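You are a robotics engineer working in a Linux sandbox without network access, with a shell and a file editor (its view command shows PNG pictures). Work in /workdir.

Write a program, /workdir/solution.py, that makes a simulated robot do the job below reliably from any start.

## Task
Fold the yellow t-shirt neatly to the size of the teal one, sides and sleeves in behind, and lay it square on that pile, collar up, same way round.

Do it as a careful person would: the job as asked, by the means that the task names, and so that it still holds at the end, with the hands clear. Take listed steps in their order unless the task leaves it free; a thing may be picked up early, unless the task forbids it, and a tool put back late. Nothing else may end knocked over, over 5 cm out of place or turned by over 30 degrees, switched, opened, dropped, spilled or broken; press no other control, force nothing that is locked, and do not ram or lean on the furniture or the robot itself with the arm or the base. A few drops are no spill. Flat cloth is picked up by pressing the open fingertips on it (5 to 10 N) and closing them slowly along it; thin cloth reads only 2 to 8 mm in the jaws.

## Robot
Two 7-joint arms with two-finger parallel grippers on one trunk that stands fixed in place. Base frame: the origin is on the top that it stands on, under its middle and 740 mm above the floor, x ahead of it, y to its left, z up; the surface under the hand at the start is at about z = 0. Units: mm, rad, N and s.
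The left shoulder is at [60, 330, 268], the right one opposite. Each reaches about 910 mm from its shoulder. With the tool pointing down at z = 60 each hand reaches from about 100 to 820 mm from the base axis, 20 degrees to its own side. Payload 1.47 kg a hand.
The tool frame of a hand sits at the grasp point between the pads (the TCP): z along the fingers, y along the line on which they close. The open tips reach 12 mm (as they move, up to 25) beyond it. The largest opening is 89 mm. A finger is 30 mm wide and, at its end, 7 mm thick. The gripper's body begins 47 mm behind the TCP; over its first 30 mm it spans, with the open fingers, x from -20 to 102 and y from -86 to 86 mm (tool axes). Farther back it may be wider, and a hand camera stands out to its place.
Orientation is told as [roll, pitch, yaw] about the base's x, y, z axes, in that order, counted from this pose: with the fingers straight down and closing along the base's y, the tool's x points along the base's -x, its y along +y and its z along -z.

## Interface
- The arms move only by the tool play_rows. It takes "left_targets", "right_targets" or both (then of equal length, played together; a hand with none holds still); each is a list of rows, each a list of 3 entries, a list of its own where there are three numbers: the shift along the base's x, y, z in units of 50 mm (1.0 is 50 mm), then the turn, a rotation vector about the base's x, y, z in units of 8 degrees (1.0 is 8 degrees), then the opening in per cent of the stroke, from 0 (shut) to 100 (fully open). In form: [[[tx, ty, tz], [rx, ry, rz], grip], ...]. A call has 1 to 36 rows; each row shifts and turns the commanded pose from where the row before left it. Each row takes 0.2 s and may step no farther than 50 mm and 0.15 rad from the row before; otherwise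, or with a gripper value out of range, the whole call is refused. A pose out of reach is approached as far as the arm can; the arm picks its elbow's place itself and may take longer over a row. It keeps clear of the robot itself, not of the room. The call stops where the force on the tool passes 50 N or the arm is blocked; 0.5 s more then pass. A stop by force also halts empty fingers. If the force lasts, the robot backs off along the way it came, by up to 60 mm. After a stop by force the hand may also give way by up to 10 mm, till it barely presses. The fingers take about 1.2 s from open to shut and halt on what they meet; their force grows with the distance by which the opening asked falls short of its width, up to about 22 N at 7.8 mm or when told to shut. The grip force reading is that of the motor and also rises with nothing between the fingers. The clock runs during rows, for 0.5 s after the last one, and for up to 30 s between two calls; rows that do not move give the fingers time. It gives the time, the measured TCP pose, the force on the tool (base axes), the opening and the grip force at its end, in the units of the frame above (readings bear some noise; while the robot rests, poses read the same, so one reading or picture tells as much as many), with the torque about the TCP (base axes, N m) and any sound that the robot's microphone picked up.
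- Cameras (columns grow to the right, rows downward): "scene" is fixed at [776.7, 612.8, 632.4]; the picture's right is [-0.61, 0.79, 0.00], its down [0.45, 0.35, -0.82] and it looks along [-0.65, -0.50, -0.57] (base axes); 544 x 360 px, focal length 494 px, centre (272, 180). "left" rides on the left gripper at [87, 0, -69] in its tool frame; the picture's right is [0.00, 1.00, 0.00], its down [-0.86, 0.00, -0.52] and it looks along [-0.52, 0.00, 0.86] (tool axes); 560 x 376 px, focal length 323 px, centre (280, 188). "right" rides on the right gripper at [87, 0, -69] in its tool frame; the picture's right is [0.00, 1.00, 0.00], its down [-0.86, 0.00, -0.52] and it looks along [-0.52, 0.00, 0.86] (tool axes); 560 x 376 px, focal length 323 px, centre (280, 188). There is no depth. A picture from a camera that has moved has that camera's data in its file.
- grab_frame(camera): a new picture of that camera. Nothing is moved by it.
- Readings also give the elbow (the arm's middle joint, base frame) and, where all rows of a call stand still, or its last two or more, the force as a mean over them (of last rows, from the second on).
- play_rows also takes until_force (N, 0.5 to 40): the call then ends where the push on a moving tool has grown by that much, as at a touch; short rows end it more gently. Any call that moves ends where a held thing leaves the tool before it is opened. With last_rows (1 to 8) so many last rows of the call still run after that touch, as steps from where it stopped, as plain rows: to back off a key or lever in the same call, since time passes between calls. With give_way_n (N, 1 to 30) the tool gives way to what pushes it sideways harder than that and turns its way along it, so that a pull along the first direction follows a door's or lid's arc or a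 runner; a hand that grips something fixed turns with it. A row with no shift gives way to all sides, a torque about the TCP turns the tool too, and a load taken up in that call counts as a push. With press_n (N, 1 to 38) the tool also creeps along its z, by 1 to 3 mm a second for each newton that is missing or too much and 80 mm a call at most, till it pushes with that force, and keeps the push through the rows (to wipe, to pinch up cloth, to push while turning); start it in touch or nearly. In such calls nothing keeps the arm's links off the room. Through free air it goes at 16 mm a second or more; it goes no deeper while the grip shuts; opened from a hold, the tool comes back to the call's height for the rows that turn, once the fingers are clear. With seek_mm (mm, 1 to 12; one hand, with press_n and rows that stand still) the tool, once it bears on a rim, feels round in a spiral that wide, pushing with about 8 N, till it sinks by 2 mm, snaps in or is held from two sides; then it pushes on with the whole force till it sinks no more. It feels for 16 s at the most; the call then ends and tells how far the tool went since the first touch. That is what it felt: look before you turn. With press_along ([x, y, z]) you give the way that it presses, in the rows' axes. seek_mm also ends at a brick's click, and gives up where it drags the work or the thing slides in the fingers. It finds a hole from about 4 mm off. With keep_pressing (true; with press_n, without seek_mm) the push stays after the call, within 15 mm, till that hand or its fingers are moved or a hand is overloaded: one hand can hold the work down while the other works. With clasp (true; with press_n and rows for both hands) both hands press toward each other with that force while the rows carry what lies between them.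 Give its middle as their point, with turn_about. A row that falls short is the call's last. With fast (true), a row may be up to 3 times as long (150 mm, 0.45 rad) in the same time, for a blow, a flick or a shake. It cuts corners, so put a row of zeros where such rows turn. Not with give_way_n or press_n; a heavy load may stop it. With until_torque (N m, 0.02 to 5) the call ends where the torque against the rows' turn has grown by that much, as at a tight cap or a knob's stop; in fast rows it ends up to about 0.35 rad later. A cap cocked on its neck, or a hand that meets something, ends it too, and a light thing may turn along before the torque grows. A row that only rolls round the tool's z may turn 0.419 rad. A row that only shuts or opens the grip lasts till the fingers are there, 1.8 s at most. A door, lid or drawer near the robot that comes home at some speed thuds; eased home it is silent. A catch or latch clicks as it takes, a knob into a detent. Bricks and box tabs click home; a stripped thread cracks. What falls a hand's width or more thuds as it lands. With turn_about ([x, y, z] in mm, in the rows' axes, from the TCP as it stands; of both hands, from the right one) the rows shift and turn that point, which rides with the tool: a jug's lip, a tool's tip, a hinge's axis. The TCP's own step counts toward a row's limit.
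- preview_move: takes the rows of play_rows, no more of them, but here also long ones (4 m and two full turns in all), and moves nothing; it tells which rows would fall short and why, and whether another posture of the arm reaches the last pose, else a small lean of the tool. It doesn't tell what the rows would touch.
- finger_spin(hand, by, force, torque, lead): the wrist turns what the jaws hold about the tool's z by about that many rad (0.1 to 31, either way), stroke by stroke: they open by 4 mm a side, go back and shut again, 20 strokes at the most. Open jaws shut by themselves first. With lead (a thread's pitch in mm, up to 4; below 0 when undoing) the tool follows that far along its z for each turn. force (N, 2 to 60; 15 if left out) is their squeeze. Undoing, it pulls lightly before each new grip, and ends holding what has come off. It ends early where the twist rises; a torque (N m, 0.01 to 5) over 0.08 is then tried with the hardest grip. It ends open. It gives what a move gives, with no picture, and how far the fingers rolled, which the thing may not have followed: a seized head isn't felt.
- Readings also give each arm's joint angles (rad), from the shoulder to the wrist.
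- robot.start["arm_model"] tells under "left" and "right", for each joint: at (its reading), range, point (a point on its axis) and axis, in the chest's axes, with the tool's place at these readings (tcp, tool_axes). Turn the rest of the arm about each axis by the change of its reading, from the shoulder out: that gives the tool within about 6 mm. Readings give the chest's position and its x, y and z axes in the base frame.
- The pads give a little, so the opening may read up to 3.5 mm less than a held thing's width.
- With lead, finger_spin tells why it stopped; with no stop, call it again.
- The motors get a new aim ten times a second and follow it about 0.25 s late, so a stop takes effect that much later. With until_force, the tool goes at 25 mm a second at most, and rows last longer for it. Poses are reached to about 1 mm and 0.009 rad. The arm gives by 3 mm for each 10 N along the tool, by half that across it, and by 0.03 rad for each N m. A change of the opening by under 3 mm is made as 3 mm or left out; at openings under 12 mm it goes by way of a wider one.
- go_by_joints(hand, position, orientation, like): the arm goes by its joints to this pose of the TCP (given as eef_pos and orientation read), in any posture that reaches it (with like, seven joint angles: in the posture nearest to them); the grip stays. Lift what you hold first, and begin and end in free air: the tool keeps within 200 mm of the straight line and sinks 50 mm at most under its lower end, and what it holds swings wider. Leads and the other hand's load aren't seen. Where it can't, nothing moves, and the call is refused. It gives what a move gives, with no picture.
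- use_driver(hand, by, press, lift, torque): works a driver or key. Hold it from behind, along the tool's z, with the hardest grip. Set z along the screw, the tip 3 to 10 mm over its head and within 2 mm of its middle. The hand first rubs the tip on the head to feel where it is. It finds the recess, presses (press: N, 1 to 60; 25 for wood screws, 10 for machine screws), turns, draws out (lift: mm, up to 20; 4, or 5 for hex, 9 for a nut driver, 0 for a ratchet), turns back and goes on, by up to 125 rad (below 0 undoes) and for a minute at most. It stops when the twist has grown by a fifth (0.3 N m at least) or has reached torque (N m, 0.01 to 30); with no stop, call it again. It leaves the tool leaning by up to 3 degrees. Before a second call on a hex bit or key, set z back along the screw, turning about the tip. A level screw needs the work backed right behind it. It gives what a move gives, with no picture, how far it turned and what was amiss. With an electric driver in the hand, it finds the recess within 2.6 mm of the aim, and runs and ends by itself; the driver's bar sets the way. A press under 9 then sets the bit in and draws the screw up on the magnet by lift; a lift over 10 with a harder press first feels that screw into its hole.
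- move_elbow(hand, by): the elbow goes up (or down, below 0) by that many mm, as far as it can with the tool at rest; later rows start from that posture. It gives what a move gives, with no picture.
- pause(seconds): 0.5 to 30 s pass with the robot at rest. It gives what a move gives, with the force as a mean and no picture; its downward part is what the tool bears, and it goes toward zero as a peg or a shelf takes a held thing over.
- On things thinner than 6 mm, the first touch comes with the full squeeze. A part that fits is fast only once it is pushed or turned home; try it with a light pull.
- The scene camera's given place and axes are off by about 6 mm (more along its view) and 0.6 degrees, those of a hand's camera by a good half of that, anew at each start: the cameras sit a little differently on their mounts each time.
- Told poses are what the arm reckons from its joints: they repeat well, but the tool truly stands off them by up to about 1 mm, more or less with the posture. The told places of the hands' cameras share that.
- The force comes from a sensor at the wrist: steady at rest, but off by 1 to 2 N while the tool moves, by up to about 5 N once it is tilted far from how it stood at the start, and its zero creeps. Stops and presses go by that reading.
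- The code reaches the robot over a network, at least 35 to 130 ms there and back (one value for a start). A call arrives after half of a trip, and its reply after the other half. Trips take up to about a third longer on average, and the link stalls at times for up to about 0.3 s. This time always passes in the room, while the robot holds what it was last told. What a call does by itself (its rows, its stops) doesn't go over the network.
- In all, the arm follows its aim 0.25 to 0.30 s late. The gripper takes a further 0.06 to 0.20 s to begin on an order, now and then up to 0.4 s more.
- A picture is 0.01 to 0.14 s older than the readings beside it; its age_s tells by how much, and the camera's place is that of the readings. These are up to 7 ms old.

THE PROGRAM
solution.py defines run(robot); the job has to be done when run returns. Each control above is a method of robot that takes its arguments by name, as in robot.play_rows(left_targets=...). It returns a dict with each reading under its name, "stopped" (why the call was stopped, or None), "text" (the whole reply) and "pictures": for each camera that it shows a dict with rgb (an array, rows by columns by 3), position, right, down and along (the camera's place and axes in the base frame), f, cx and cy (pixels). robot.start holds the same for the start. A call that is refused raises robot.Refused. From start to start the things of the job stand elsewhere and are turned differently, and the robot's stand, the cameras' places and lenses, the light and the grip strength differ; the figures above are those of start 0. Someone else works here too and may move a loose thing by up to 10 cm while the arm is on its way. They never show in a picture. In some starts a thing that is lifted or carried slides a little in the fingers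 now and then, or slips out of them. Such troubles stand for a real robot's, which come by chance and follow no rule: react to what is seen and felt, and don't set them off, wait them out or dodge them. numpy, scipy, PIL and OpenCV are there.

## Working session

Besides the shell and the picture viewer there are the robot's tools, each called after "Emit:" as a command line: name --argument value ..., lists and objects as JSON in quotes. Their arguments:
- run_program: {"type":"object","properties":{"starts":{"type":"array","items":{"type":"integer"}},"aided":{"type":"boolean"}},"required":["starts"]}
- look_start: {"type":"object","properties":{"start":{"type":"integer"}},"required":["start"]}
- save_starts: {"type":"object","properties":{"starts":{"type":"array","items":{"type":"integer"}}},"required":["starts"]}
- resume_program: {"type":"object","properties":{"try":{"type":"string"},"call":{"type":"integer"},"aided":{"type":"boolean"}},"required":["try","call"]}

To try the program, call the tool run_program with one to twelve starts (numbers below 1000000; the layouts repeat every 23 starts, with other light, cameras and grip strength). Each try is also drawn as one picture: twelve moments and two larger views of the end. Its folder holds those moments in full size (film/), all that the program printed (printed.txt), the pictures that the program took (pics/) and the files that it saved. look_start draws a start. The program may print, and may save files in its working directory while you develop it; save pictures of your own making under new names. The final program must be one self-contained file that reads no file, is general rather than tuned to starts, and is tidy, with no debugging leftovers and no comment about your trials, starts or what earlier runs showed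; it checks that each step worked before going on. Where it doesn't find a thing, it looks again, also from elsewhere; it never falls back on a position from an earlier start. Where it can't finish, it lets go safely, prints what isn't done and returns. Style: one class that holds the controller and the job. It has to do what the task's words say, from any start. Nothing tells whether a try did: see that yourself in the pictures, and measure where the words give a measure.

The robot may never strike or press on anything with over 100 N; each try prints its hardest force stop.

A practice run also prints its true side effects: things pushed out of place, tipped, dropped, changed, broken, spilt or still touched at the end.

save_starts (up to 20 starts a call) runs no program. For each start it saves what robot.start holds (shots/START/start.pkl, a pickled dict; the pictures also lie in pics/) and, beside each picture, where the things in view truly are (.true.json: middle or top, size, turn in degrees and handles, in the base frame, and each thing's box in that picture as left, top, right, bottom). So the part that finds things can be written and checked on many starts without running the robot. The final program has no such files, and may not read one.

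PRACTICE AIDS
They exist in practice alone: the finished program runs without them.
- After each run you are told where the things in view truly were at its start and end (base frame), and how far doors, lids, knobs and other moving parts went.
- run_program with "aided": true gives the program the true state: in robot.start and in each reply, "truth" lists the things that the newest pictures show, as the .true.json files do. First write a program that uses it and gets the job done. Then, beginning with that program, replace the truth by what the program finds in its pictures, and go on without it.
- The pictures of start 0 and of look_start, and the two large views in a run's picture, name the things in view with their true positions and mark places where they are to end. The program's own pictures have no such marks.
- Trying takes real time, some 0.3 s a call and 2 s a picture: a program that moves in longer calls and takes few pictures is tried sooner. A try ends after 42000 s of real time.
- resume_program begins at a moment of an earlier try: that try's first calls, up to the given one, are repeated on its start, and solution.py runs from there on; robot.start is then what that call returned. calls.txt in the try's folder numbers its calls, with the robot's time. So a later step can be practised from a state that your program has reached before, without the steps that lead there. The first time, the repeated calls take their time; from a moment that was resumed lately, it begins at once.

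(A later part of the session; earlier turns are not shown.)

```bash
cd /workdir; sed -n 420,800p main.py
```

```text
        """Maps of one camera's colours on the plane at a height, and of where they are valid."""
        shot = self.robot.grab_frame(camera=hand)["pictures"][hand]
        rgb = np.asarray(shot["rgb"], np.float32)
        rays = np.dstack([GRID.real, GRID.imag, np.full(GRID.shape, level)]) - shot["position"]
        depth = np.maximum(rays @ shot["along"], 1.0)
        columns = (shot["cx"] - 0.5 + shot["f"] * (rays @ shot["right"]) / depth).astype(np.float32)
        rows = (shot["cy"] - 0.5 + shot["f"] * (rays @ shot["down"]) / depth).astype(np.float32)
        free = np.ones(rgb.shape[:2], np.float32)
        if self.gap[hand] < STROKE - 5:
            free[212:] = 0
        finger = np.array([[0, 376], [30, 340], [100, 232], [160, 232], [182, 310], [155, 376]])
        cv2.fillPoly(free, [finger, finger * [-1, 1] + [rgb.shape[1], 0]], 0)
        return cv2.remap(rgb, columns, rows, cv2.INTER_LINEAR) + 4, cv2.remap(free, columns, rows, cv2.INTER_LINEAR) > 0.99

    def interpret(self, pictures):
        """Sort the colours of pictures into yellow cloth, its print and the teal shirt."""
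        votes, count = np.zeros((3,) + GRID.shape), 0
        for rgb, valid in pictures:
            red, green, blue = np.log(cv2.GaussianBlur(rgb, (0, 0), 0.7)).transpose(2, 0, 1)
            warmth, yellowness = red - green, green - blue - 0.7 * (red - green)
            wood = valid & (warmth > 0.05) & (yellowness < 0.55)
            level = np.clip(np.median(yellowness[wood]), 0.15, 0.4) if wood.any() else 0.28
            lit = np.maximum(red, green) > np.log(45)
            yellow = (yellowness > level + 0.33) & (warmth > 0.03) & (red > np.log(28))
            ink = lit & (((warmth > 0.62) & (yellowness < 0.3)) | (green - blue < 0.24))
            votes += np.stack([yellow, ink, (warmth < -0.3) & (green > np.log(30))]) * valid
            count = count + valid
        yellow, ink, teal = votes > 0.49 * np.maximum(count, 1)
        yellow = morph(yellow & (self.on_table(GRID) > -12), cv2.MORPH_OPEN, 6)
        ink &= morph(yellow, cv2.MORPH_CLOSE, 64)
        rim = outline(morph(yellow | ink, cv2.MORPH_CLOSE, 10))
        cloth = np.zeros(GRID.shape, bool) if rim is None else paint(rim)
        return View(count > 0, cloth, ink & cloth, teal & ~cloth, rim)

    def lookout(self, hand, at, height, back=40.0):
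        """A pose, so far back towards the arm's base, from which the camera sees a place above the fingers."""
        base, out = self.base[hand], unit(at - self.base[hand])
        spot = base + np.clip(abs(at - base) - back, 260, 640) * out
        spot = max(spot.real, min(200, 400 - 1.2 * abs(spot.imag))) + 1j * spot.imag
        sight = at - spot - 42 * out
        lean = np.radians(22) * out + unit(sight) * np.arctan2(abs(sight), height + 120)
        lean += out * short(along(lean, out), abs(self.stretch_lean(hand, spot, height)))
        return Pose(spot, height, self.bearing(hand, at), lean, STROKE)

    def nearer_hand(self, at):
        return min(HANDS, key=lambda h: abs(abs(at - self.base[h]) - 400))

    def look(self, at, level=3.0, height=500.0):
        """Map the shirt round a place, from further poses for as long as part of it is out of sight."""
        hand, pictures = self.nearer_hand(at), []
        for attempt in range(4):
            self.fly({hand: self.lookout(hand, at, height)})
            pictures.append(self.picture(hand, level))
            view = self.view = self.interpret(pictures)
            if view.rim is None:
                break
            hidden = morph(view.cloth, cv2.MORPH_DILATE, 16) & ~view.seen
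            if not hidden.any():
                break
            at = GRID[hidden].mean() + 70j * unit(at - self.base[hand]) * (attempt - 1) * (attempt > 0)
        return view

    def survey(self):
        """Look over the whole table for its edges, the pile and the shirt."""
        pictures, views = [], []
        for spot, lean in ((340 + 200j, 31), (310 + 560j, 35), (570 + 200j, 40)):
            spots = {"left": spot, "right": spot.conjugate()}
            self.fly({h: Pose(at, 480.0, self.bearing(h, at), np.radians(lean) * unit(at - self.base[h]), STROKE)
                      for h, at in spots.items()})
            pictures += [self.picture(h) for h in HANDS]
        self.edges = []
        self.find_edges(pictures, [self.interpret([p]) for p in pictures])
        view = self.interpret(pictures)
        teal = outline(view.teal & (self.on_table(GRID) > 0))
        if teal is None or view.rim is None:
            raise Hitch("the shirt or the pile is not to be seen")
        self.find_pile(teal.mean())
        self.spot = view.rim.mean()

    def find_edges(self, pictures, views):
        """The table's edges are the long straight lines where the brightness falls away from the robot."""
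        places, falls = [], []
        for (rgb, valid), view in zip(pictures, views):
            light = cv2.GaussianBlur(cv2.medianBlur(np.log(rgb[::2, ::2, 0]), 5), (0, 0), 1)
            fall = -(np.gradient(light, axis=0) + 1j * np.gradient(light, axis=1))
            bare = morph(valid, cv2.MORPH_ERODE, 36) & ~morph(view.cloth | view.teal, cv2.MORPH_DILATE, 70)
            keep = bare[::2, ::2] & (np.abs(fall) > 0.02)
            places.append(GRID[::2, ::2][keep])
            falls.append(unit(fall[keep]) * np.minimum(np.abs(fall[keep]) / 0.05, 1))
        places, falls = np.concatenate(places), np.concatenate(falls)

        def strongest(normal):
            distance, vote = along(places, normal), along(falls, normal)
            keep = (np.abs(vote) > 0.96 * np.abs(falls)) & (distance > 250) & (self.on_table(places) > -20)
            votes = np.convolve(np.bincount((distance[keep] / 4).astype(int), vote[keep], 400), np.ones(3), "same")
            return votes.max(), normal, 4.0 * votes.argmax() + 2

        _, normal, distance = max((strongest(np.exp(1j * a)) for a in np.radians(np.arange(-120, 121))), key=lambda e: e[0])
        self.edges.append((normal, distance))
        for side in (1j, -1j, -1):
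            votes, side_normal, side_distance = strongest(normal * side)
            if votes > 150:
                self.edges.append((side_normal, side_distance))

    def top_shirt(self, at):
        """Frame, size and outline of the top shirt of the pile, or None; its middle is at 0, its collar towards -v."""
        hand = self.nearer_hand(at)
        for back in (40, 100, -20):
            self.fly({hand: self.lookout(hand, at, 330.0, back)})
            view = self.interpret([self.picture(hand, PILE_TOP + (12 if self.stacked else -4))])
            plain = view.cloth & ~view.ink if self.stacked else view.teal & (self.on_table(GRID) > -20)
            rim = outline(morph(plain, cv2.MORPH_CLOSE, 12))
            if rim is None:
                continue
            hull = cv2.convexHull(xy(rim).astype(np.float32))
            top, at = paint(hull[:, 0] @ [1, 1j]), rim.mean()
            printed = GRID[morph(top, cv2.MORPH_ERODE, 24) & ~plain & ~(view.cloth & ~view.ink)]
            middle, size, angle = cv2.minAreaRect(hull)
            if (morph(top, cv2.MORPH_DILATE, 12) & ~view.seen).any() or min(size) < 150 or not len(printed):
                continue
            middle, turn = complex(*middle), np.exp(1j * np.radians(angle))
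            quarter = max(range(4), key=lambda k: ((printed.mean() - middle) / (turn * 1j ** k)).imag)
            return Top(Frame(middle, turn * 1j ** quarter), complex(*(size[::-1] if quarter % 2 else size)), rim, printed)
        return None

    def find_pile(self, at):
        """Measure the pile; while part of it is covered, it is taken to be where it was."""
        top = self.top_shirt(at)
        if top is None and self.pile is None:
            raise Hitch("the pile cannot be measured")
        if top and self.stacked:
            self.pile = top.frame.advanced(*self.seat)
        elif top and self.pile is None:
            self.pile, self.home, self.size = top.frame, top.frame, top.size + PILE_RIM
        elif top and abs(top.size + PILE_RIM - self.size) < 16:
            self.pile = top.frame

    def track_pile(self):
        """Measure the pile again; if someone else has moved it, its place has moved with it."""
        before = self.pile
        self.find_pile(before.origin)
        if not self.touched and self.pile.off(before) > 15:
            self.home = Frame(self.home.origin + self.pile.origin - before.origin, self.home.turn * self.pile.turn / before.turn)
        self.touched = False

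    def recognise(self, ends):
        """Score and frame of the best fit of the pattern: to all the cloth, or to what lies behind the ends let go last."""
        view = self.view
        if ends:
            line = unit(ends[1] - ends[0])
            line *= np.sign(across(GRID[view.cloth].mean() - ends[0], line))
        inner = GRID[paint(500 + PATTERN)][::37] - 500
        inner = inner[np.abs(inner.real) < 150]
        rim = view.rim[self.on_table(view.rim) > 6]
        best = (-np.inf, None)
        for (place, out, _), (corner, bisector, _) in itertools.product(corners(view.rim), corners(trace(PATTERN, 4.0), least=1.1)):
            frame, agree = register(rim, PATTERN, Frame(place - out / bisector * corner, out / bisector))
            spots = frame.world(inner)
            missing = (self.on_table(spots) > 6) & ~view.cloth[cells(spots)]
            score = agree.sum() - missing.sum()
            if ends:
                score = max(score, agree[across(rim - ends[0], line) > 25].sum() - missing[across(spots - ends[0], line) > 50].sum())
            if 4.0 * score > best[0]:
                best = (4.0 * score, frame)
        return best

    # ------------------------------------------------------------------ room and reach

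    def on_table(self, z):
        return np.min([distance - along(z, normal) for normal, distance in self.edges] or [np.abs(z) * 0 + 999], axis=0)

    def off_pile(self, z):
        w = self.pile.local(z)
        x, y = np.abs(w.real) - self.size.real / 2, np.abs(w.imag) - self.size.imag / 2
        return np.hypot(np.maximum(x, 0), np.maximum(y, 0)) + np.minimum(np.maximum(x, y), 0) - 8

    def off_feet(self, z):
        return np.min([np.abs(z - 10) - 55] + [np.abs(z - base) - 65 for base in self.base.values()], axis=0)

    def clear(self, z):
        return np.minimum(self.off_pile(z), self.off_feet(z))

    def brushing(self, frame, half):
        """How far cloth would reach into the pile if it covered a symmetric polygon."""
        rim = trace(np.r_[half, -half[::-1].conj()], 50.0)
        return short(np.min([self.off_pile(frame.world(w)) for w in np.r_[rim, (rim[::4] + rim.mean()) / 2]], axis=0), 10)

    def reach(self, hand, z, far=740.0):
        radius = np.abs(z - self.base[hand])
        return np.min([radius - 205, far - radius, np.abs(z) - 130, np.abs(z - self.base[OTHER[hand]]) - 230,
                       np.real(z) - np.minimum(110, 180 - 1.2 * SIDE[hand] * np.imag(z))], axis=0)

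    def pinchable(self, hand, z):
        return np.min([self.reach(hand, z), self.on_table(z) - 22, self.clear(z) - 18], axis=0)

    def apart(self, left, right):
        """By how much the arms clear each other with their hands at these places."""
        a, b = self.base["left"], self.base["right"]
        gap = np.minimum(off_segment(left, b, right), off_segment(right, a, left))
        crossed = (across(b - a, left - a) * across(right - a, left - a) < 0) & \
                  (across(a - b, right - b) * across(left - b, right - b) < 0)
        return np.where(crossed, -gap, gap) - 125

    def by_both(self, left, right):
        return np.min([self.pinchable("left", left), self.pinchable("right", right), self.apart(left, right)], axis=0)

    def by_either(self, *places):
        return np.max([np.min([self.pinchable(h, z) for z in places], axis=0) for h in HANDS], axis=0)

    def by_pair(self, *stages):
        """Margin of the better way to give two hands the pairs of places, one pair after the other."""
        return np.maximum(np.min([self.by_both(a, b) for a, b in stages], axis=0),
                          np.min([self.by_both(b, a) for a, b in stages], axis=0))

    @staticmethod
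    def placements(step=15, side=450):
        x, y, angle = np.meshgrid(np.arange(60, 750, step), np.arange(-side, side + 1, step), np.radians(np.arange(0, 360, 10)))
        return Frame((x + 1j * y).ravel(), np.exp(1j * angle.ravel()))

    # ------------------------------------------------------------------ handling cloth

    def yaws(self, hand, path, closings, slack):
        """Yaws along a path that close the jaws along the given lines, or within slack of them, the best first."""
        bearings = np.array([self.bearing(hand, pose.at) for pose in path])
        chain = [np.angle(1j * closings[0])]
        for closing in closings[1:]:
            chain.append(nearest(np.angle(1j * closing), chain[-1], np.pi))
        twists = sorted((np.array(chain) + k * np.pi - bearings for k in range(-2, 3)), key=lambda t: np.abs(t).max())
        limit = 3.0 - min(slack, 1) / 2
        return [bearings + np.r_[t[0], np.clip(t[1:], -limit, limit)] for t in twists if abs(t[0]) < 3.0 and np.abs(t).max() < 3.0 + slack]

    @staticmethod
    def hands_clear(left, right):
        """Whether the grippers and their cameras keep off each other in two poses."""
        parts, radii = np.array([0, 80, 40j, -40j]), np.array([52, 30, 26, 26])
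        a, b = (pose.at + np.exp(1j * pose.yaw) * parts for pose in (left, right))
        return (np.abs(a[:, None] - b) > radii[:, None] + radii + 8).all()

    @staticmethod
    def jaw(grasp):
        """Where the fingers meet when they have pinched up the cloth."""
        return grasp.edge - grasp.out * (grasp.depth - FINGER)

    def footing(self, grasp):
        """The height of what the fingers press on for a grasp, or None if they would hit the pile's edge."""
        inner, outer = (self.off_pile(grasp.edge + grasp.out * (reach - grasp.depth + np.array([15j, -15j])))
                        for reach in (-FINGER / 2, grasp.gap + 1.5 * FINGER))
        return PILE_TOP if inner.max() < -14 else 0.0 if min(inner.min(), outer.min()) > 2 else None

    def plan_take(self, grasps, carry, closings, slack=0.0, tilt=0.0):
        """The flight to some grasps and the carry that is to follow, with yaws that the arms can run, or None."""
        level, *others = {self.footing(grasp) for grasp in grasps.values()}
        if level is None or others:
            return None
        paths = {h: [Pose(g.edge + g.out * (g.gap / 2 + FINGER / 2 - g.depth), level, lean=-g.out * tilt if tilt else None, gap=g.gap)] + carry.get(h, [])
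                 for h, g in grasps.items()}
        for choice in itertools.product(*(self.yaws(h, paths[h], [g.out] + closings.get(h, []), slack) for h, g in grasps.items())):
            turned = {h: [p._replace(yaw=y) for p, y in zip(paths[h], yaws)] for h, yaws in zip(grasps, choice)}
            if len(grasps) == 2 and not all(self.hands_clear(*poses) for poses in zip(*turned.values())):
                continue
            flight = self.approach({h: path[0]._replace(height=level + HOVER) for h, path in turned.items()}, turned)
            if flight:
                return Plan(grasps, level, flight, {h: [p._replace(gap=0.0) for p in path[1:]] for h, path in turned.items()})
        return None

    def take(self, plan, thickness, trust):
        """Fly to the grasps, correct them from close by as far as that can be trusted, and pinch; gives the corrections."""
        grasps, level, flight, _ = plan
        self.move(flight)
        errors = {h: self.sight(h, grasps[h].edge, level + thickness / 2) for h in grasps}
        errors = {h: unit(error) * min(abs(error), trust) for h, error in errors.items()}
        self.move({h: [flight[h][-1]._replace(at=flight[h][-1].at + errors[h], height=level + thickness + rest) for rest in (25, 12, 4, 0)]
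                   for h in grasps})
        self.pinch(grasps)
        return errors

    def sight(self, hand, spot, level):
        """From close by, how far the edge of the cloth lies from where the map has it."""
        close = self.interpret([self.picture(hand, level)])
        row, column = cells(spot)
        maps = [np.pad((2 * view.cloth - 1.0) * view.seen, size)[row:row + 2 * size + 1, column:column + 2 * size + 1]
                for view, size in ((close, 38), (self.view, 25))]
        match = cv2.matchTemplate(*(m.astype(np.float32) for m in maps), cv2.TM_CCORR)
        area = cv2.matchTemplate(*(np.abs(m).astype(np.float32) for m in maps), cv2.TM_CCORR)
        shifts = CELL * (np.arange(-13, 14)[:, None] + 1j * np.arange(-13, 14))
        match = match / np.maximum(area, 500) - 0.002 * np.abs(shifts)
        if match.max() < 0.55:
            raise Hitch("the shirt is not where it was")
        return shifts.flat[match.argmax()]

    def press(self, hands, force):
        """Lower the fingertips until they bear on what is under them."""
        for _ in range(6):
            self.play({h: [[[0, 0, 0], [0, 0, 0], float(self.gap[h] / STROKE * 100)]] * 4 for h in hands}, press_n=force)
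            if min(self.state[h + "_contact_force"][2] for h in hands) > force / 2:
                return
        raise Hitch("the fingers found nothing to press on")

    def pinch(self, grasps):
        """Press the open tips on the table and sweep the outer finger up to the inner one."""
        for _ in range(3):
            self.press(grasps, self.PRESS)
            rows, count = {}, int(max(self.gap[h] for h in grasps) / 8) + 1
            for hand, grasp in grasps.items():
                gaps = np.linspace(self.gap[hand], 0, count + 1)
                sweep = max(gaps[0] - FINGER, 0) / 2 / count
                rises = np.diff(np.interp(gaps, *TIP_BY_GAP)) - sweep * short(along(self.pose(hand).lean, grasp.out))
                rows[hand] = [[(np.r_[xy(-grasp.out * sweep), rise] / 50).tolist(), [0, 0, 0], float(gap / STROKE * 100)]
                              for gap, rise in zip(gaps[1:], rises)] + [[[0, 0, 0], [0, 0, 0], 0]] * 2
            try:
                self.play(rows, press_n=self.PRESS)
            except Hitch:
                self.gap.update({h: self.state[h + "_gripper_width"] for h in grasps})
                continue
            self.holding |= set(grasps)
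            if min(self.state[h + "_gripper_width"] for h in grasps) > 0.7:
                return
            break
        raise Hitch("the fingers caught no cloth")

    def release(self, tabs):
        """Open the jaws and stroke each pinched-up tab flat, the way and length given."""
        self.holding -= set(tabs)
        self.move({h: [Pose(lean=self.pose(h).lean, gap=30.0)] for h in tabs}, dwell=1)
        self.move({h: [self.raised(h, self.pose(h).height + rise, tab) for rise in (3, HOVER)] for h, tab in tabs.items()}, step=30.0)

    def let_go(self):
        """Lay down whatever still hangs from a hand, open the jaws and raise the hands."""
        held = [h for h in self.holding if self.state[h + "_gripper_width"] > 0.7 and self.pose(h).height > 70]
        self.holding = set(held[:1])
        free = [h for h in HANDS if h not in self.holding]
        with contextlib.suppress(Hitch):
            self.move({h: [Pose(lean=self.pose(h).lean, gap=45.0)] for h in free}, dwell=2)
            for hand in held[:1]:
                self.move({OTHER[hand]: self.flight(OTHER[hand], self.rest(OTHER[hand]))})
                self.draw_out(hand)
        self.holding = set()
        with contextlib.suppress(Hitch):
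            self.move({h: [Pose(lean=self.pose(h).lean, gap=45.0)] for h in HANDS}, dwell=2)
            self.park()

    # ------------------------------------------------------------------ spreading

    def tip_grasp(self, tip):
        inner = GRID[self.view.cloth & (np.abs(GRID - tip) < 45)].mean()
        return Grasp(tip, unit(tip - inner), *self.CORNER_GRASP)

    def tips(self):
        """Grasps at the tips of the cloth, those that stand out most first."""
        middle = GRID[self.view.cloth].mean()
        found = sorted(corners(self.view.rim, least=0.4), key=lambda c: -abs(c[0] - middle) - 30 * c[2])
        return [self.tip_grasp(place) for place, _, _ in found]

    def lanes(self, hand):
        """The best few strips of table along which a hand can draw out the shirt, each as start and end."""
        lanes = self.placements()
        keep = self.pinchable(hand, lanes.world(270)) > -30
        lanes = Frame(lanes.origin[keep], lanes.turn[keep])
        start, end = lanes.world(-270), lanes.world(270)
        cost = 2 * short(self.reach(hand, start, 700), 20) + 2 * short(self.reach(hand, lanes.origin), 20)
        cost += 2 * pinch_cost(self.pinchable(hand, end)) + 0.02 * np.abs(lanes.origin - 400)
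        for length in (300, 400, 500):
            tail = lanes.world(270 - length)
            cost += pinch_cost(self.by_pair((end, tail)) if length > 450 else self.by_either(tail))
            cost += 0.5 * (short(self.on_table(tail), 110) + short(self.clear(tail), 100))
        cost += 0.5 * (short(self.on_table(start), 60) + short(self.clear(lanes.world(110)), 60))
        cost += 2 * self.brushing(Frame(end, -1j * lanes.turn), np.array([30, 95 - 300j, 95 - 560j]))
        return [(start[k], end[k]) for k in best_few(cost, lanes, 4)]

    def draw_out(self, hand, grasp=None):
        """Let the shirt hang from one hand and draw it out on the table; False if the arm cannot."""
        now = self.pose(hand)
        at = self.jaw(grasp) if grasp else now.at
        for start, end in self.lanes(hand):
            lift = at + 0.3 * (self.spot - at) if self.reach(hand, at + 0.3 * (self.spot - at)) > 0 else at
            path = [Pose(at, max(now.height * (not grasp), 200.0)), Pose(lift, 520.0)] + self.swing(hand, lift, start, (590.0, 590.0))
            path += [Pose(start, 590.0), Pose(start, 520.0), Pose(end + 0.15 * (start - end), 70.0), Pose(end, 10.0)]
            if grasp:
                closings = [grasp.out * unit((p.at - self.base[hand]) / (at - self.base[hand])) for p in path]
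                plan = self.plan_take({hand: grasp}, {hand: path}, {hand: closings}, slack=9.0)
                if plan is None:
```

```bash
cd /workdir; sed -n 800,1130p main.py
```

```text
                if plan is None:
                    continue
                self.take(plan, 20.0, 8.0)
                path = plan.carry[hand]
            else:
                twist = np.clip(now.yaw - self.bearing(hand, at), -2.5, 2.5)
                path = [p._replace(yaw=self.bearing(hand, p.at) + twist) for p in path]
                if not self.feasible({hand: path}):
                    continue
            self.move({hand: path[:5]}, dwell=2)
            self.move({hand: path[5:]})
            self.ends, self.spot = [end], end + 0.45 * (start - end)
            self.release({hand: 20 * unit(end - start)})
            return True
        return False

    def open_out(self, wanted):
        """Draw the shirt out by the first of the wanted grasps, or else of its tips, that a hand can get."""
        options = [(g, h) for g in wanted + self.tips() for h in sorted(HANDS, key=lambda h: -self.pinchable(h, g.edge))]
        options.sort(key=lambda o: short(self.pinchable(o[1], o[0].edge), -10) // 15)
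        if not any(self.plan_take({hand: grasp}, {}, {}) and self.draw_out(hand, grasp) for grasp, hand in options[:12]):
            raise Hitch("no tip of the shirt is in reach")

    def triangle_cost(self, lay):
        """How badly a shirt laid out by a hem corner and a sleeve would lie for the next grasp."""
        cost = 0
        for side in (1, -1):
            tip, end = lay.world(side * 110 - 285j), lay.world(-side * 235)
            cost += pinch_cost(self.by_pair((tip, end))) + short(self.on_table(tip), 45) + 0.5 * short(self.clear(lay.world(side * 190 - 150j)), 10)
        return cost

    def hem_cost(self, lay):
        """How badly a shirt laid out by its sleeves would lie for taking its hem."""
        a, b = lay.world(160 - 325j), lay.world(-160 - 325j)
        return 2 * pinch_cost(self.by_pair((a, b)) - 10) + sum(0.5 * short(self.clear(lay.world(w)), 10) for w in (-160j, 160 - 160j, -160 - 160j, -325j))

    def abreast_cost(self, left, right, slack=0.0):
        """How badly two hands would stand close beside each other, with their cameras turned outwards."""
        yaw = np.angle((left - right) / 1j)
        twists = (np.pi / 2 + SIDE[h] * (yaw - self.bearing(h, z)) for h, z in zip(HANDS, (left, right)))
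        return sum(200 * short(2.8 + slack - twist) for twist in twists) + 2 * short(self.apart(left, right), 5)

    def folding_cost(self, shirt):
        """How badly a flat shirt would lie for folding."""
        rim = [shirt.world(w) for w in trace(PATTERN, 60.0)]
        cost = sum(0.5 * short(self.clear(z), 8) + 0.15 * short(self.on_table(z), 8) for z in rim)
        for side in (1, -1):
            stages = [[shirt.world(flank(w, side)) for w in pair] for pair in ((215 + 120j, 145 + 403j), (-10 + 120j, 50 + 403j))]
            cost += 1.5 * pinch_cost(self.by_pair(*stages))
        line = shirt.turn * np.sign(shirt.turn.imag + 1e-6)
        for v, slack, margin in ((HEM.imag - 15, 0.0, self.pinchable), (230, 0.0, self.reach), (45, 0.2, self.reach)):
            left, right = (shirt.world(1j * v) + SIDE[h] * 74 * line for h in HANDS)
            cost += self.abreast_cost(left, right, slack) + sum(2 * short(margin(h, z), 12) for h, z in zip(HANDS, (left, right)))
        cost += sum(60 * (shirt.off(frame) < 40) for frame in self.unfit)
        return cost + self.PARITY * short(1.5 - np.abs(np.angle(-shirt.turn / self.home.turn)))

    def plan_lay(self, grasps, span, drape, cost_of, sides=(1, -1)):
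        """The best few ways to lay down the shirt when it hangs from two grasps.

        A lay's frame has the held ends at -span/2 and span/2 and the cloth at negative v; the left
        hand is at side * span/2.
        """
        plans, everywhere, length = [], self.placements(), -drape[-1].imag
        now = [self.jaw(grasps[h]) for h in HANDS]
        for side in sides:
            left, right = (everywhere.world(s * span / 2) for s in (side, -side))
            keep = np.nonzero(self.by_both(left, right) > -45)[0]
            lay, left, right = Frame(everywhere.origin[keep], everywhere.turn[keep]), left[keep], right[keep]
            cost = 3 * pinch_cost(self.by_both(left, right)) + cost_of(lay) + 0.02 * np.abs(lay.world(-0.5j * length) - 400)
            cost += 3 * self.brushing(lay, drape) + 0.4 * self.brushing(lay, drape[-2:] - 60j)
            left, right = (z - 1j * lay.turn * (length + 20) for z in (left, right))
            cost += 2 * (short(self.reach("left", left, 790)) + short(self.reach("right", right, 790)))
            cost += sum(short(self.apart(*self.between(now, (left, right), share)), 50) for share in (0.35, 0.7, 1))
            cost += 4 * np.abs(np.angle((left - right) / (now[0] - now[1]))) + short(self.by_both(*now), 5)
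            plans += [Lay(cost[k], grasps, Frame(lay.origin[k], lay.turn[k]), side, span, drape) for k in best_few(cost, lay, 3)]
        return sorted(plans, key=lambda plan: plan.cost)

    @staticmethod
    def between(start, end, share):
        """A pair of places part of the way from one pair to another."""
        middle = (sum(start) + (sum(end) - sum(start)) * share) / 2
        a, b = (start[0] - start[1]) / 1j, (end[0] - end[1]) / 1j
        half = (np.abs(a) + (np.abs(b) - np.abs(a)) * share) * 0.5j * np.exp(1j * (np.angle(a) + (np.angle(b) - np.angle(a)) * share))
        return middle + half, middle - half

    def lay_out(self, lay, spare=0.0):
        """Lift the shirt by two places, pull the spare length out of it and lay it down; False if the arms cannot."""
        _, grasps, frame, side, span, drape, _ = lay
        way, line, length = 1j * frame.turn, side * frame.turn, -drape[-1].imag
        ends = frame.origin + line * (span - spare) / 2 * np.array([1, -1])
        for run_up in np.arange(length + 90, length - 40, -10):
            if min(self.reach(h, end - way * run_up, 780) for h, end in zip(HANDS, ends)) > 15 and \
                    (run_up < length + 20 or not self.brushing(frame, drape[-2:] + 1j * (length - run_up))):
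                break
        now, paths, closings = [self.jaw(grasps[h]) for h in HANDS], {}, {}
        lifts = [(self.between(now, ends - way * run_up, share), (length + 85) * rise)
                 for share, rise in ((0, 0.3), (0.12, 0.9), (0.55, 1), (1, 1))]
        for k, hand in enumerate(HANDS):
            touch = ends[k] - way * (run_up - 10)
            paths[hand] = [Pose(pair[k], height) for pair, height in lifts]
            paths[hand] += [Pose(touch, length - 20), Pose(touch + way * (length - 90), 70.0), Pose(ends[k] - way * 25, 22.0), Pose(ends[k], 7.0)]
            closings[hand] = [1j * (pair[0] - pair[1]) for pair, _ in lifts] + [way] * 2 + [way + SIDE[hand] * line] * 2
        plan = self.plan_take(grasps, paths, closings, slack=1.5)
        if plan is None:
            return False
        self.take(plan, 11.0, 8.0)
        paths = plan.carry
        if spare:
            self.move({h: path[:4] for h, path in paths.items()})
            self.move({h: [Pose(path[3].at + SIDE[h] * line * spare * 0.8)] for h, path in paths.items()}, until_force=2.5)
            gain = (abs(self.pose("left").at - self.pose("right").at) - (span - spare) - 8) / 2
            paths = {h: [p._replace(at=p.at + SIDE[h] * line * gain) for p in path[4:]] for h, path in paths.items()}
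        self.move(paths)
        self.ends, self.spot = [self.pose(h).at for h in HANDS], frame.world(-0.5j * length)
        self.release({h: way * 30 for h in HANDS})
        return True

    def pairings(self, pair):
        """The ways to give two grasps to the two hands that look possible."""
        ways = [dict(zip(HANDS, pair[::order])) for order in (1, -1)]
        return [grasps for grasps in ways if self.by_both(*(g.edge for g in grasps.values())) > -50]

    def lay_by_tips(self, pairs, drape, cost_of):
        """Lay the shirt out taut by whichever of some pairs of grasps suits the arms best."""
        lays = [lay for a, b in pairs for grasps in self.pairings((a, b))
                for lay in self.plan_lay(grasps, abs(a.edge - b.edge) - 30, drape, cost_of)]
        return any(self.lay_out(lay, 40.0) for lay in sorted(lays, key=lambda lay: lay.cost + 0.2 * lay.span)[:6])

    def end_grasp(self, end, out):
        """A grasp at the tip of the cloth that lies furthest out near where a hand let go."""
        near = self.view.rim[np.abs(self.view.rim - end) < 75]
        return self.tip_grasp(near[np.argmax(along(near, out))]) if len(near) else None

    def landmark(self, frame, corner, ends):
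        """A grasp at a corner of the pattern, if that corner shows or was let go last."""
        expected = frame.world(corner)
        for end in ends:
            if abs(end - expected) < (95 if corner.imag > ARMPIT.imag else 140):
                return self.end_grasp(end, unit(end - np.mean(ends)) + 0.6 * unit(expected - frame.world(230j)))
        for place, out, _ in sorted(corners(self.view.rim), key=lambda c: abs(c[0] - expected)):
            if abs(place - expected) < (32 if corner.imag > ARMPIT.imag else 55) and self.on_table(place) > 8:
                return Grasp(place, out, *self.CORNER_GRASP)
        return None

    def neighbours(self, ends):
        """Pairs of grasps: the tip that hung lowest between two ends, with either of those ends."""
        rim = self.view.rim
        apex = self.tip_grasp(rim[np.argmax(np.abs(across(rim - ends[0], unit(ends[1] - ends[0]))))])
        grasps = [self.end_grasp(end, unit(end - np.mean(ends)) + 0.6 * unit(end - apex.edge)) for end in ends]
        return [(apex, grasp) for grasp in grasps if grasp and abs(grasp.edge - apex.edge) > 230]

    def front_shows(self, frame):
        w = frame.local(GRID[self.view.ink])
        return ((np.abs(w.real) < 90) & (np.abs(w.imag - 170) < 75)).sum() * CELL ** 2 > 250

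    def lay_by_hem(self, hems, frame, front_up):
        """Lay the shirt out by its hem corners: face down for folding, or so that the hands can swap corners."""
        span, lays = 2 * (HEM.real - 0.7 * (self.CORNER_GRASP[0] - FINGER)) + 4, []
        for grasps in self.pairings(hems):
            down = np.sign(along(grasps["left"].edge - grasps["right"].edge, frame.turn)) * (-1 if front_up else 1)
            flat = self.plan_lay(grasps, span, HEM_DRAPE, lambda lay: self.folding_cost(Frame(lay.world(1j * HEM_DRAPE[-1].imag), lay.turn)))
            lays += [lay for lay in flat if lay.side == down]
            if min(lay.cost for lay in lays) > flat[0].cost + 50:
                for side in (1, -1):
                    swaps = self.plan_lay(grasps, span, HEM_DRAPE, lambda lay: self.swap_cost(lay, side), [side])
                    lays += [lay._replace(cost=lay.cost + flat[0].cost + 10 + 120 * self.swaps, swap=True) for lay in swaps]
        for lay in sorted(lays, key=lambda lay: lay.cost)[:6]:
            if self.lay_out(lay):
                self.swaps += lay.swap
                return True
        return False

    def swap_cost(self, lay, side):
        body = [lay.world(u - 1j * v) for u in (-150, 0, 150) for v in (100, 250)]
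        return 3 * short(self.by_both(lay.world(-side * 160), lay.world(side * 160)), 25) + \
            sum(0.2 * short(self.clear(z), 10) + 0.1 * short(self.on_table(z), 10) for z in body)

    def lay_by_length(self, end):
        """Take a drawn-out shirt by its two ends, or draw it out again by its tail if it is short."""
        rim = self.view.rim
        tail = rim[np.argmax(np.abs(rim - end))]
        head = rim[np.argmax(np.abs(rim - tail) - np.abs(rim - end) / 2)]
        pair = self.tip_grasp(tail), self.tip_grasp(head)
        self.draws += 1
        self.note("drawn", score=abs(head - tail), ends=[head, tail])
        if abs(head - tail) > 490 - 25 * self.draws and self.lay_by_tips([pair], DIAGONAL_DRAPE, self.triangle_cost):
            self.draws = self.lays = self.swaps = 0
        else:
            self.open_out([pair[0]])

    def spread(self):
        """Take the shirt one step nearer to lying flat and face down; True if it does and can be folded there."""
        ends, self.ends = self.ends, []
        if len(ends) == 1:
            return self.lay_by_length(ends[0])
        score, frame = self.recognise(ends)
        known = score > 330
        hems, sleeves = ([known and self.landmark(frame, flank(w, s), ends) for s in (1, -1)] for w in (HEM, SLEEVE))
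        front_up = known and self.front_shows(frame)
        misfit, self.frame = self.match(frame, []) if known else (np.inf, None)
        self.note("spread", score=score, hems=[bool(g) for g in hems], sleeves=[bool(g) for g in sleeves], front=front_up, misfit=misfit, frame=frame, ends=ends)
        if misfit < 20 + 3 * (self.lays + self.restarts) and not front_up and self.foldable():
            return True
        self.lays += 1
        if self.lays > 6 or not (all(hems) and self.lays != 4 and self.lay_by_hem(hems, frame, front_up) or
                                 all(sleeves) and self.lay_by_tips([sleeves], SLEEVE_DRAPE, self.hem_cost) or
                                 all(hems) and self.lay_by_hem(hems, frame, front_up) or
                                 ends and self.lay_by_tips(self.neighbours(ends), SIDE_DRAPE, self.hem_cost)):
            self.restarts += bool(ends)
            self.lays = self.swaps = 0
            self.open_out([g for g in hems + sleeves if g] + self.tips()[self.restarts % 3:])
        return False

    # ------------------------------------------------------------------ folding

    def plan_flip(self, moves, level, arc):
        """A plan to carry each grasp over in an arc so that its edge lands on a goal, or None."""
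        for hands in sorted(itertools.permutations(HANDS, len(moves)),
                            key=lambda hs: -min(self.pinchable(h, z) for h, (g, goal) in zip(hs, moves) for z in (g.edge, goal))):
            grasps, paths = {}, {}
            for hand, (grasp, goal) in sorted(zip(hands, moves)):
                start = self.jaw(grasp)
                end = goal - unit(goal - start) * (grasp.depth - FINGER)
                roll = unit(goal - start) * self.ROLL
                grasps[hand] = grasp
                paths[hand] = [Pose(start + (end - start) * share, level + arc * abs(end - start) * rise, lean=roll * share if self.ROLL else None)
                               for share, rise in ((0.04, 0.3), (0.22, 0.8), (0.5, 1), (0.78, 0.75), (0.96, 0.25), (1, 0))]
            if len(moves) == 2 and min(self.apart(a.at, b.at) for a, b in zip(*paths.values())) < -15 or \
                    max(abs(self.jaw(grasp) - self.base[h]) for h, grasp in grasps.items()) > 770:
                continue
            plan = self.plan_take(grasps, paths, {h: [grasps[h].out] * 6 for h in hands}, slack=0.25)
            if plan:
                return plan
        return None

    def flip(self, plan, thickness, wipe):
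        if plan is None:
            raise Hitch("the fold is out of reach")
        errors = self.take(plan, thickness, 12.0)
        self.move({h: [p._replace(at=p.at + errors[h]) for p in path] for h, path in plan.carry.items()}, step=30.0)
        self.release({h: -grasp.out * (grasp.depth + 12) * wipe for h, grasp in plan.grasps.items()})

    def outermost(self, side, low, high):
        """The point of the rim furthest out to one side between two levels of the shirt."""
        w = self.frame.local(self.view.rim)
        w = w[(w.imag > low) & (w.imag < high)]
        if not len(w):
            raise Hitch("the shirt has lost its shape")
        return w[np.argmax(side * w.real)]

    def edge_grasp(self, edge, out, sizes):
        """A grasp at a place on the shirt's rim, deeper after each miss."""
        return Grasp(self.frame.world(edge), out * self.frame.turn, *(size + 5 * self.hitches for size in sizes))

    def side_moves(self, side):
        """Grasps at the sleeve and at the hem on one side, each with the place where its edge is to land."""
        crease, moves = side * (self.size.real / 2 + self.ALLOW), []
        for low, high, extra in ((105, 135, 8), (HEM.imag - 38, HEM.imag - 30, 0)):
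            edge = self.outermost(side, low, high)
            edge -= side * min(short(self.on_table(self.frame.world(edge)), 24) * 1.5, side * edge.real - 150) * (side * edge.real > 150)
            moves.append((self.edge_grasp(edge, side, np.add(self.SIDE_GRASP, extra)), self.frame.world(2 * crease - edge.conjugate())))
        return moves

    def half_moves(self, places):
        """Grasps at the hem, at the given places across it, that fold the shirt to the pile's length."""
        w, crease = self.frame.local(self.view.rim), self.size.imag + self.HALF_ALLOW
        edges = [u + 1j * w[np.abs(w.real - u) < 8].imag.max() for u in places]
        return [(self.edge_grasp(edge, 1j, self.HEM_GRASP), self.frame.world(edge.conjugate() + 2j * crease)) for edge in edges]

    def foldable(self):
        """Whether both sleeves lie outside the body and two hands can make all the folds where the shirt lies."""
        if min(side * self.outermost(side, 105, 190).real for side in (1, -1)) < 180 - 5 * self.lays or \
                any(self.frame.off(frame) < 15 for frame in self.unfit):
            return False
        flips = [self.side_moves(1), self.side_moves(-1), self.half_moves(np.array([1, -1]) * (self.size.real / 2 - 20))]
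        if all(self.plan_flip(moves, 13.0, self.ARC) for moves in flips):
            return True
        self.unfit.append(self.frame)
        return False

    def fold_side(self, side):
        moves = self.side_moves(side)
        plan = self.plan_flip(moves, 13.0, self.ARC)
        if not plan:
            self.flip(self.plan_flip(moves[:1], 13.0, self.ARC), 6.0, self.WIPE)
            self.look(self.frame.world(220j))
            self.note("sleeve", frame=self.frame)
            self.park()
            plan = self.plan_flip([(self.side_moves(side)[1][0], moves[1][1])], 11.0, self.ARC)
        self.flip(plan, 6.0, self.WIPE)

    def fold_half(self):
        """Fold the lower half over the upper one."""
        sides = np.array([self.outermost(side, HEM.imag - 45, HEM.imag - 25).real for side in (1, -1)])
        plans = (self.plan_flip(self.half_moves(sides - np.array([inset, -inset])), 20.0, self.HALF_ARC) for inset in (20, 14, 26))
        self.flip(next(filter(None, plans), None), 11.0, self.HALF_WIPE)
        self.spot = self.frame.world(115j)

    # ------------------------------------------------------------------ stacking

    def pile_room(self):
        """Map of how far each place is from what the sliding pile must not run into or off."""
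        room = np.minimum(self.on_table(GRID) + 30, self.off_feet(GRID))
        for back in self.edges[0][0] * 1j ** np.arange(4):
            if back.real < -0.3:
                room = np.minimum(room, max(along(base, back) for base in self.base.values()) + 90 - along(GRID, back))
        if not self.stacked:
            room = np.minimum(room, CELL * (distance_transform_edt(~self.view.cloth) - distance_transform_edt(self.view.cloth)))
        return room

    def pile_margin(self, room, pile):
        rim = trace(np.array([self.size, -self.size.conjugate(), -self.size, self.size.conjugate()]) / 2, 26.0)
        return np.min([room[cells(pile.world(w))] for w in rim], axis=0)

    def pusher(self, shift, angle):
        """Which way and where two fingertips push the pile for a motion, in its own axes, and how unsure that is."""
        way = 1j ** np.rint(np.angle(shift) / (np.pi / 2))
        depth, width = (np.abs(along(self.size, direction)) / 2 for direction in (way, 1j * way))
        forward = np.maximum(along(shift, way), 1.0)
        slant = across(shift, way) / forward
        centre = -depth * slant - self.GYRATION ** 2 * angle / forward
        offset = np.clip(centre, 80 - width, width - 80)
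        return way, way * (1j * offset - depth), short(26 - np.abs(centre - offset)) + 100 * short(0.37 - np.abs(slant))

    def leg_cost(self, room, start, goal, caution):
        """Cost of moving the pile in one go, for either hand: pressed on from above, or pushed once it is loaded."""
        shift, angle = start.motion_to(goal)
        frames = [start.advanced(shift * share, angle * share) for share in np.linspace(0, 1, 8)]
        margins = np.array([self.pile_margin(room, frame) for frame in frames[1:]])
        cost = 8 + 0.02 * np.abs(shift) + 4 * np.abs(angle) + np.mean(4 * short(margins, 4) + 0.3 * short(margins, 22), axis=0)
        places = [frame.origin for frame in frames]
```

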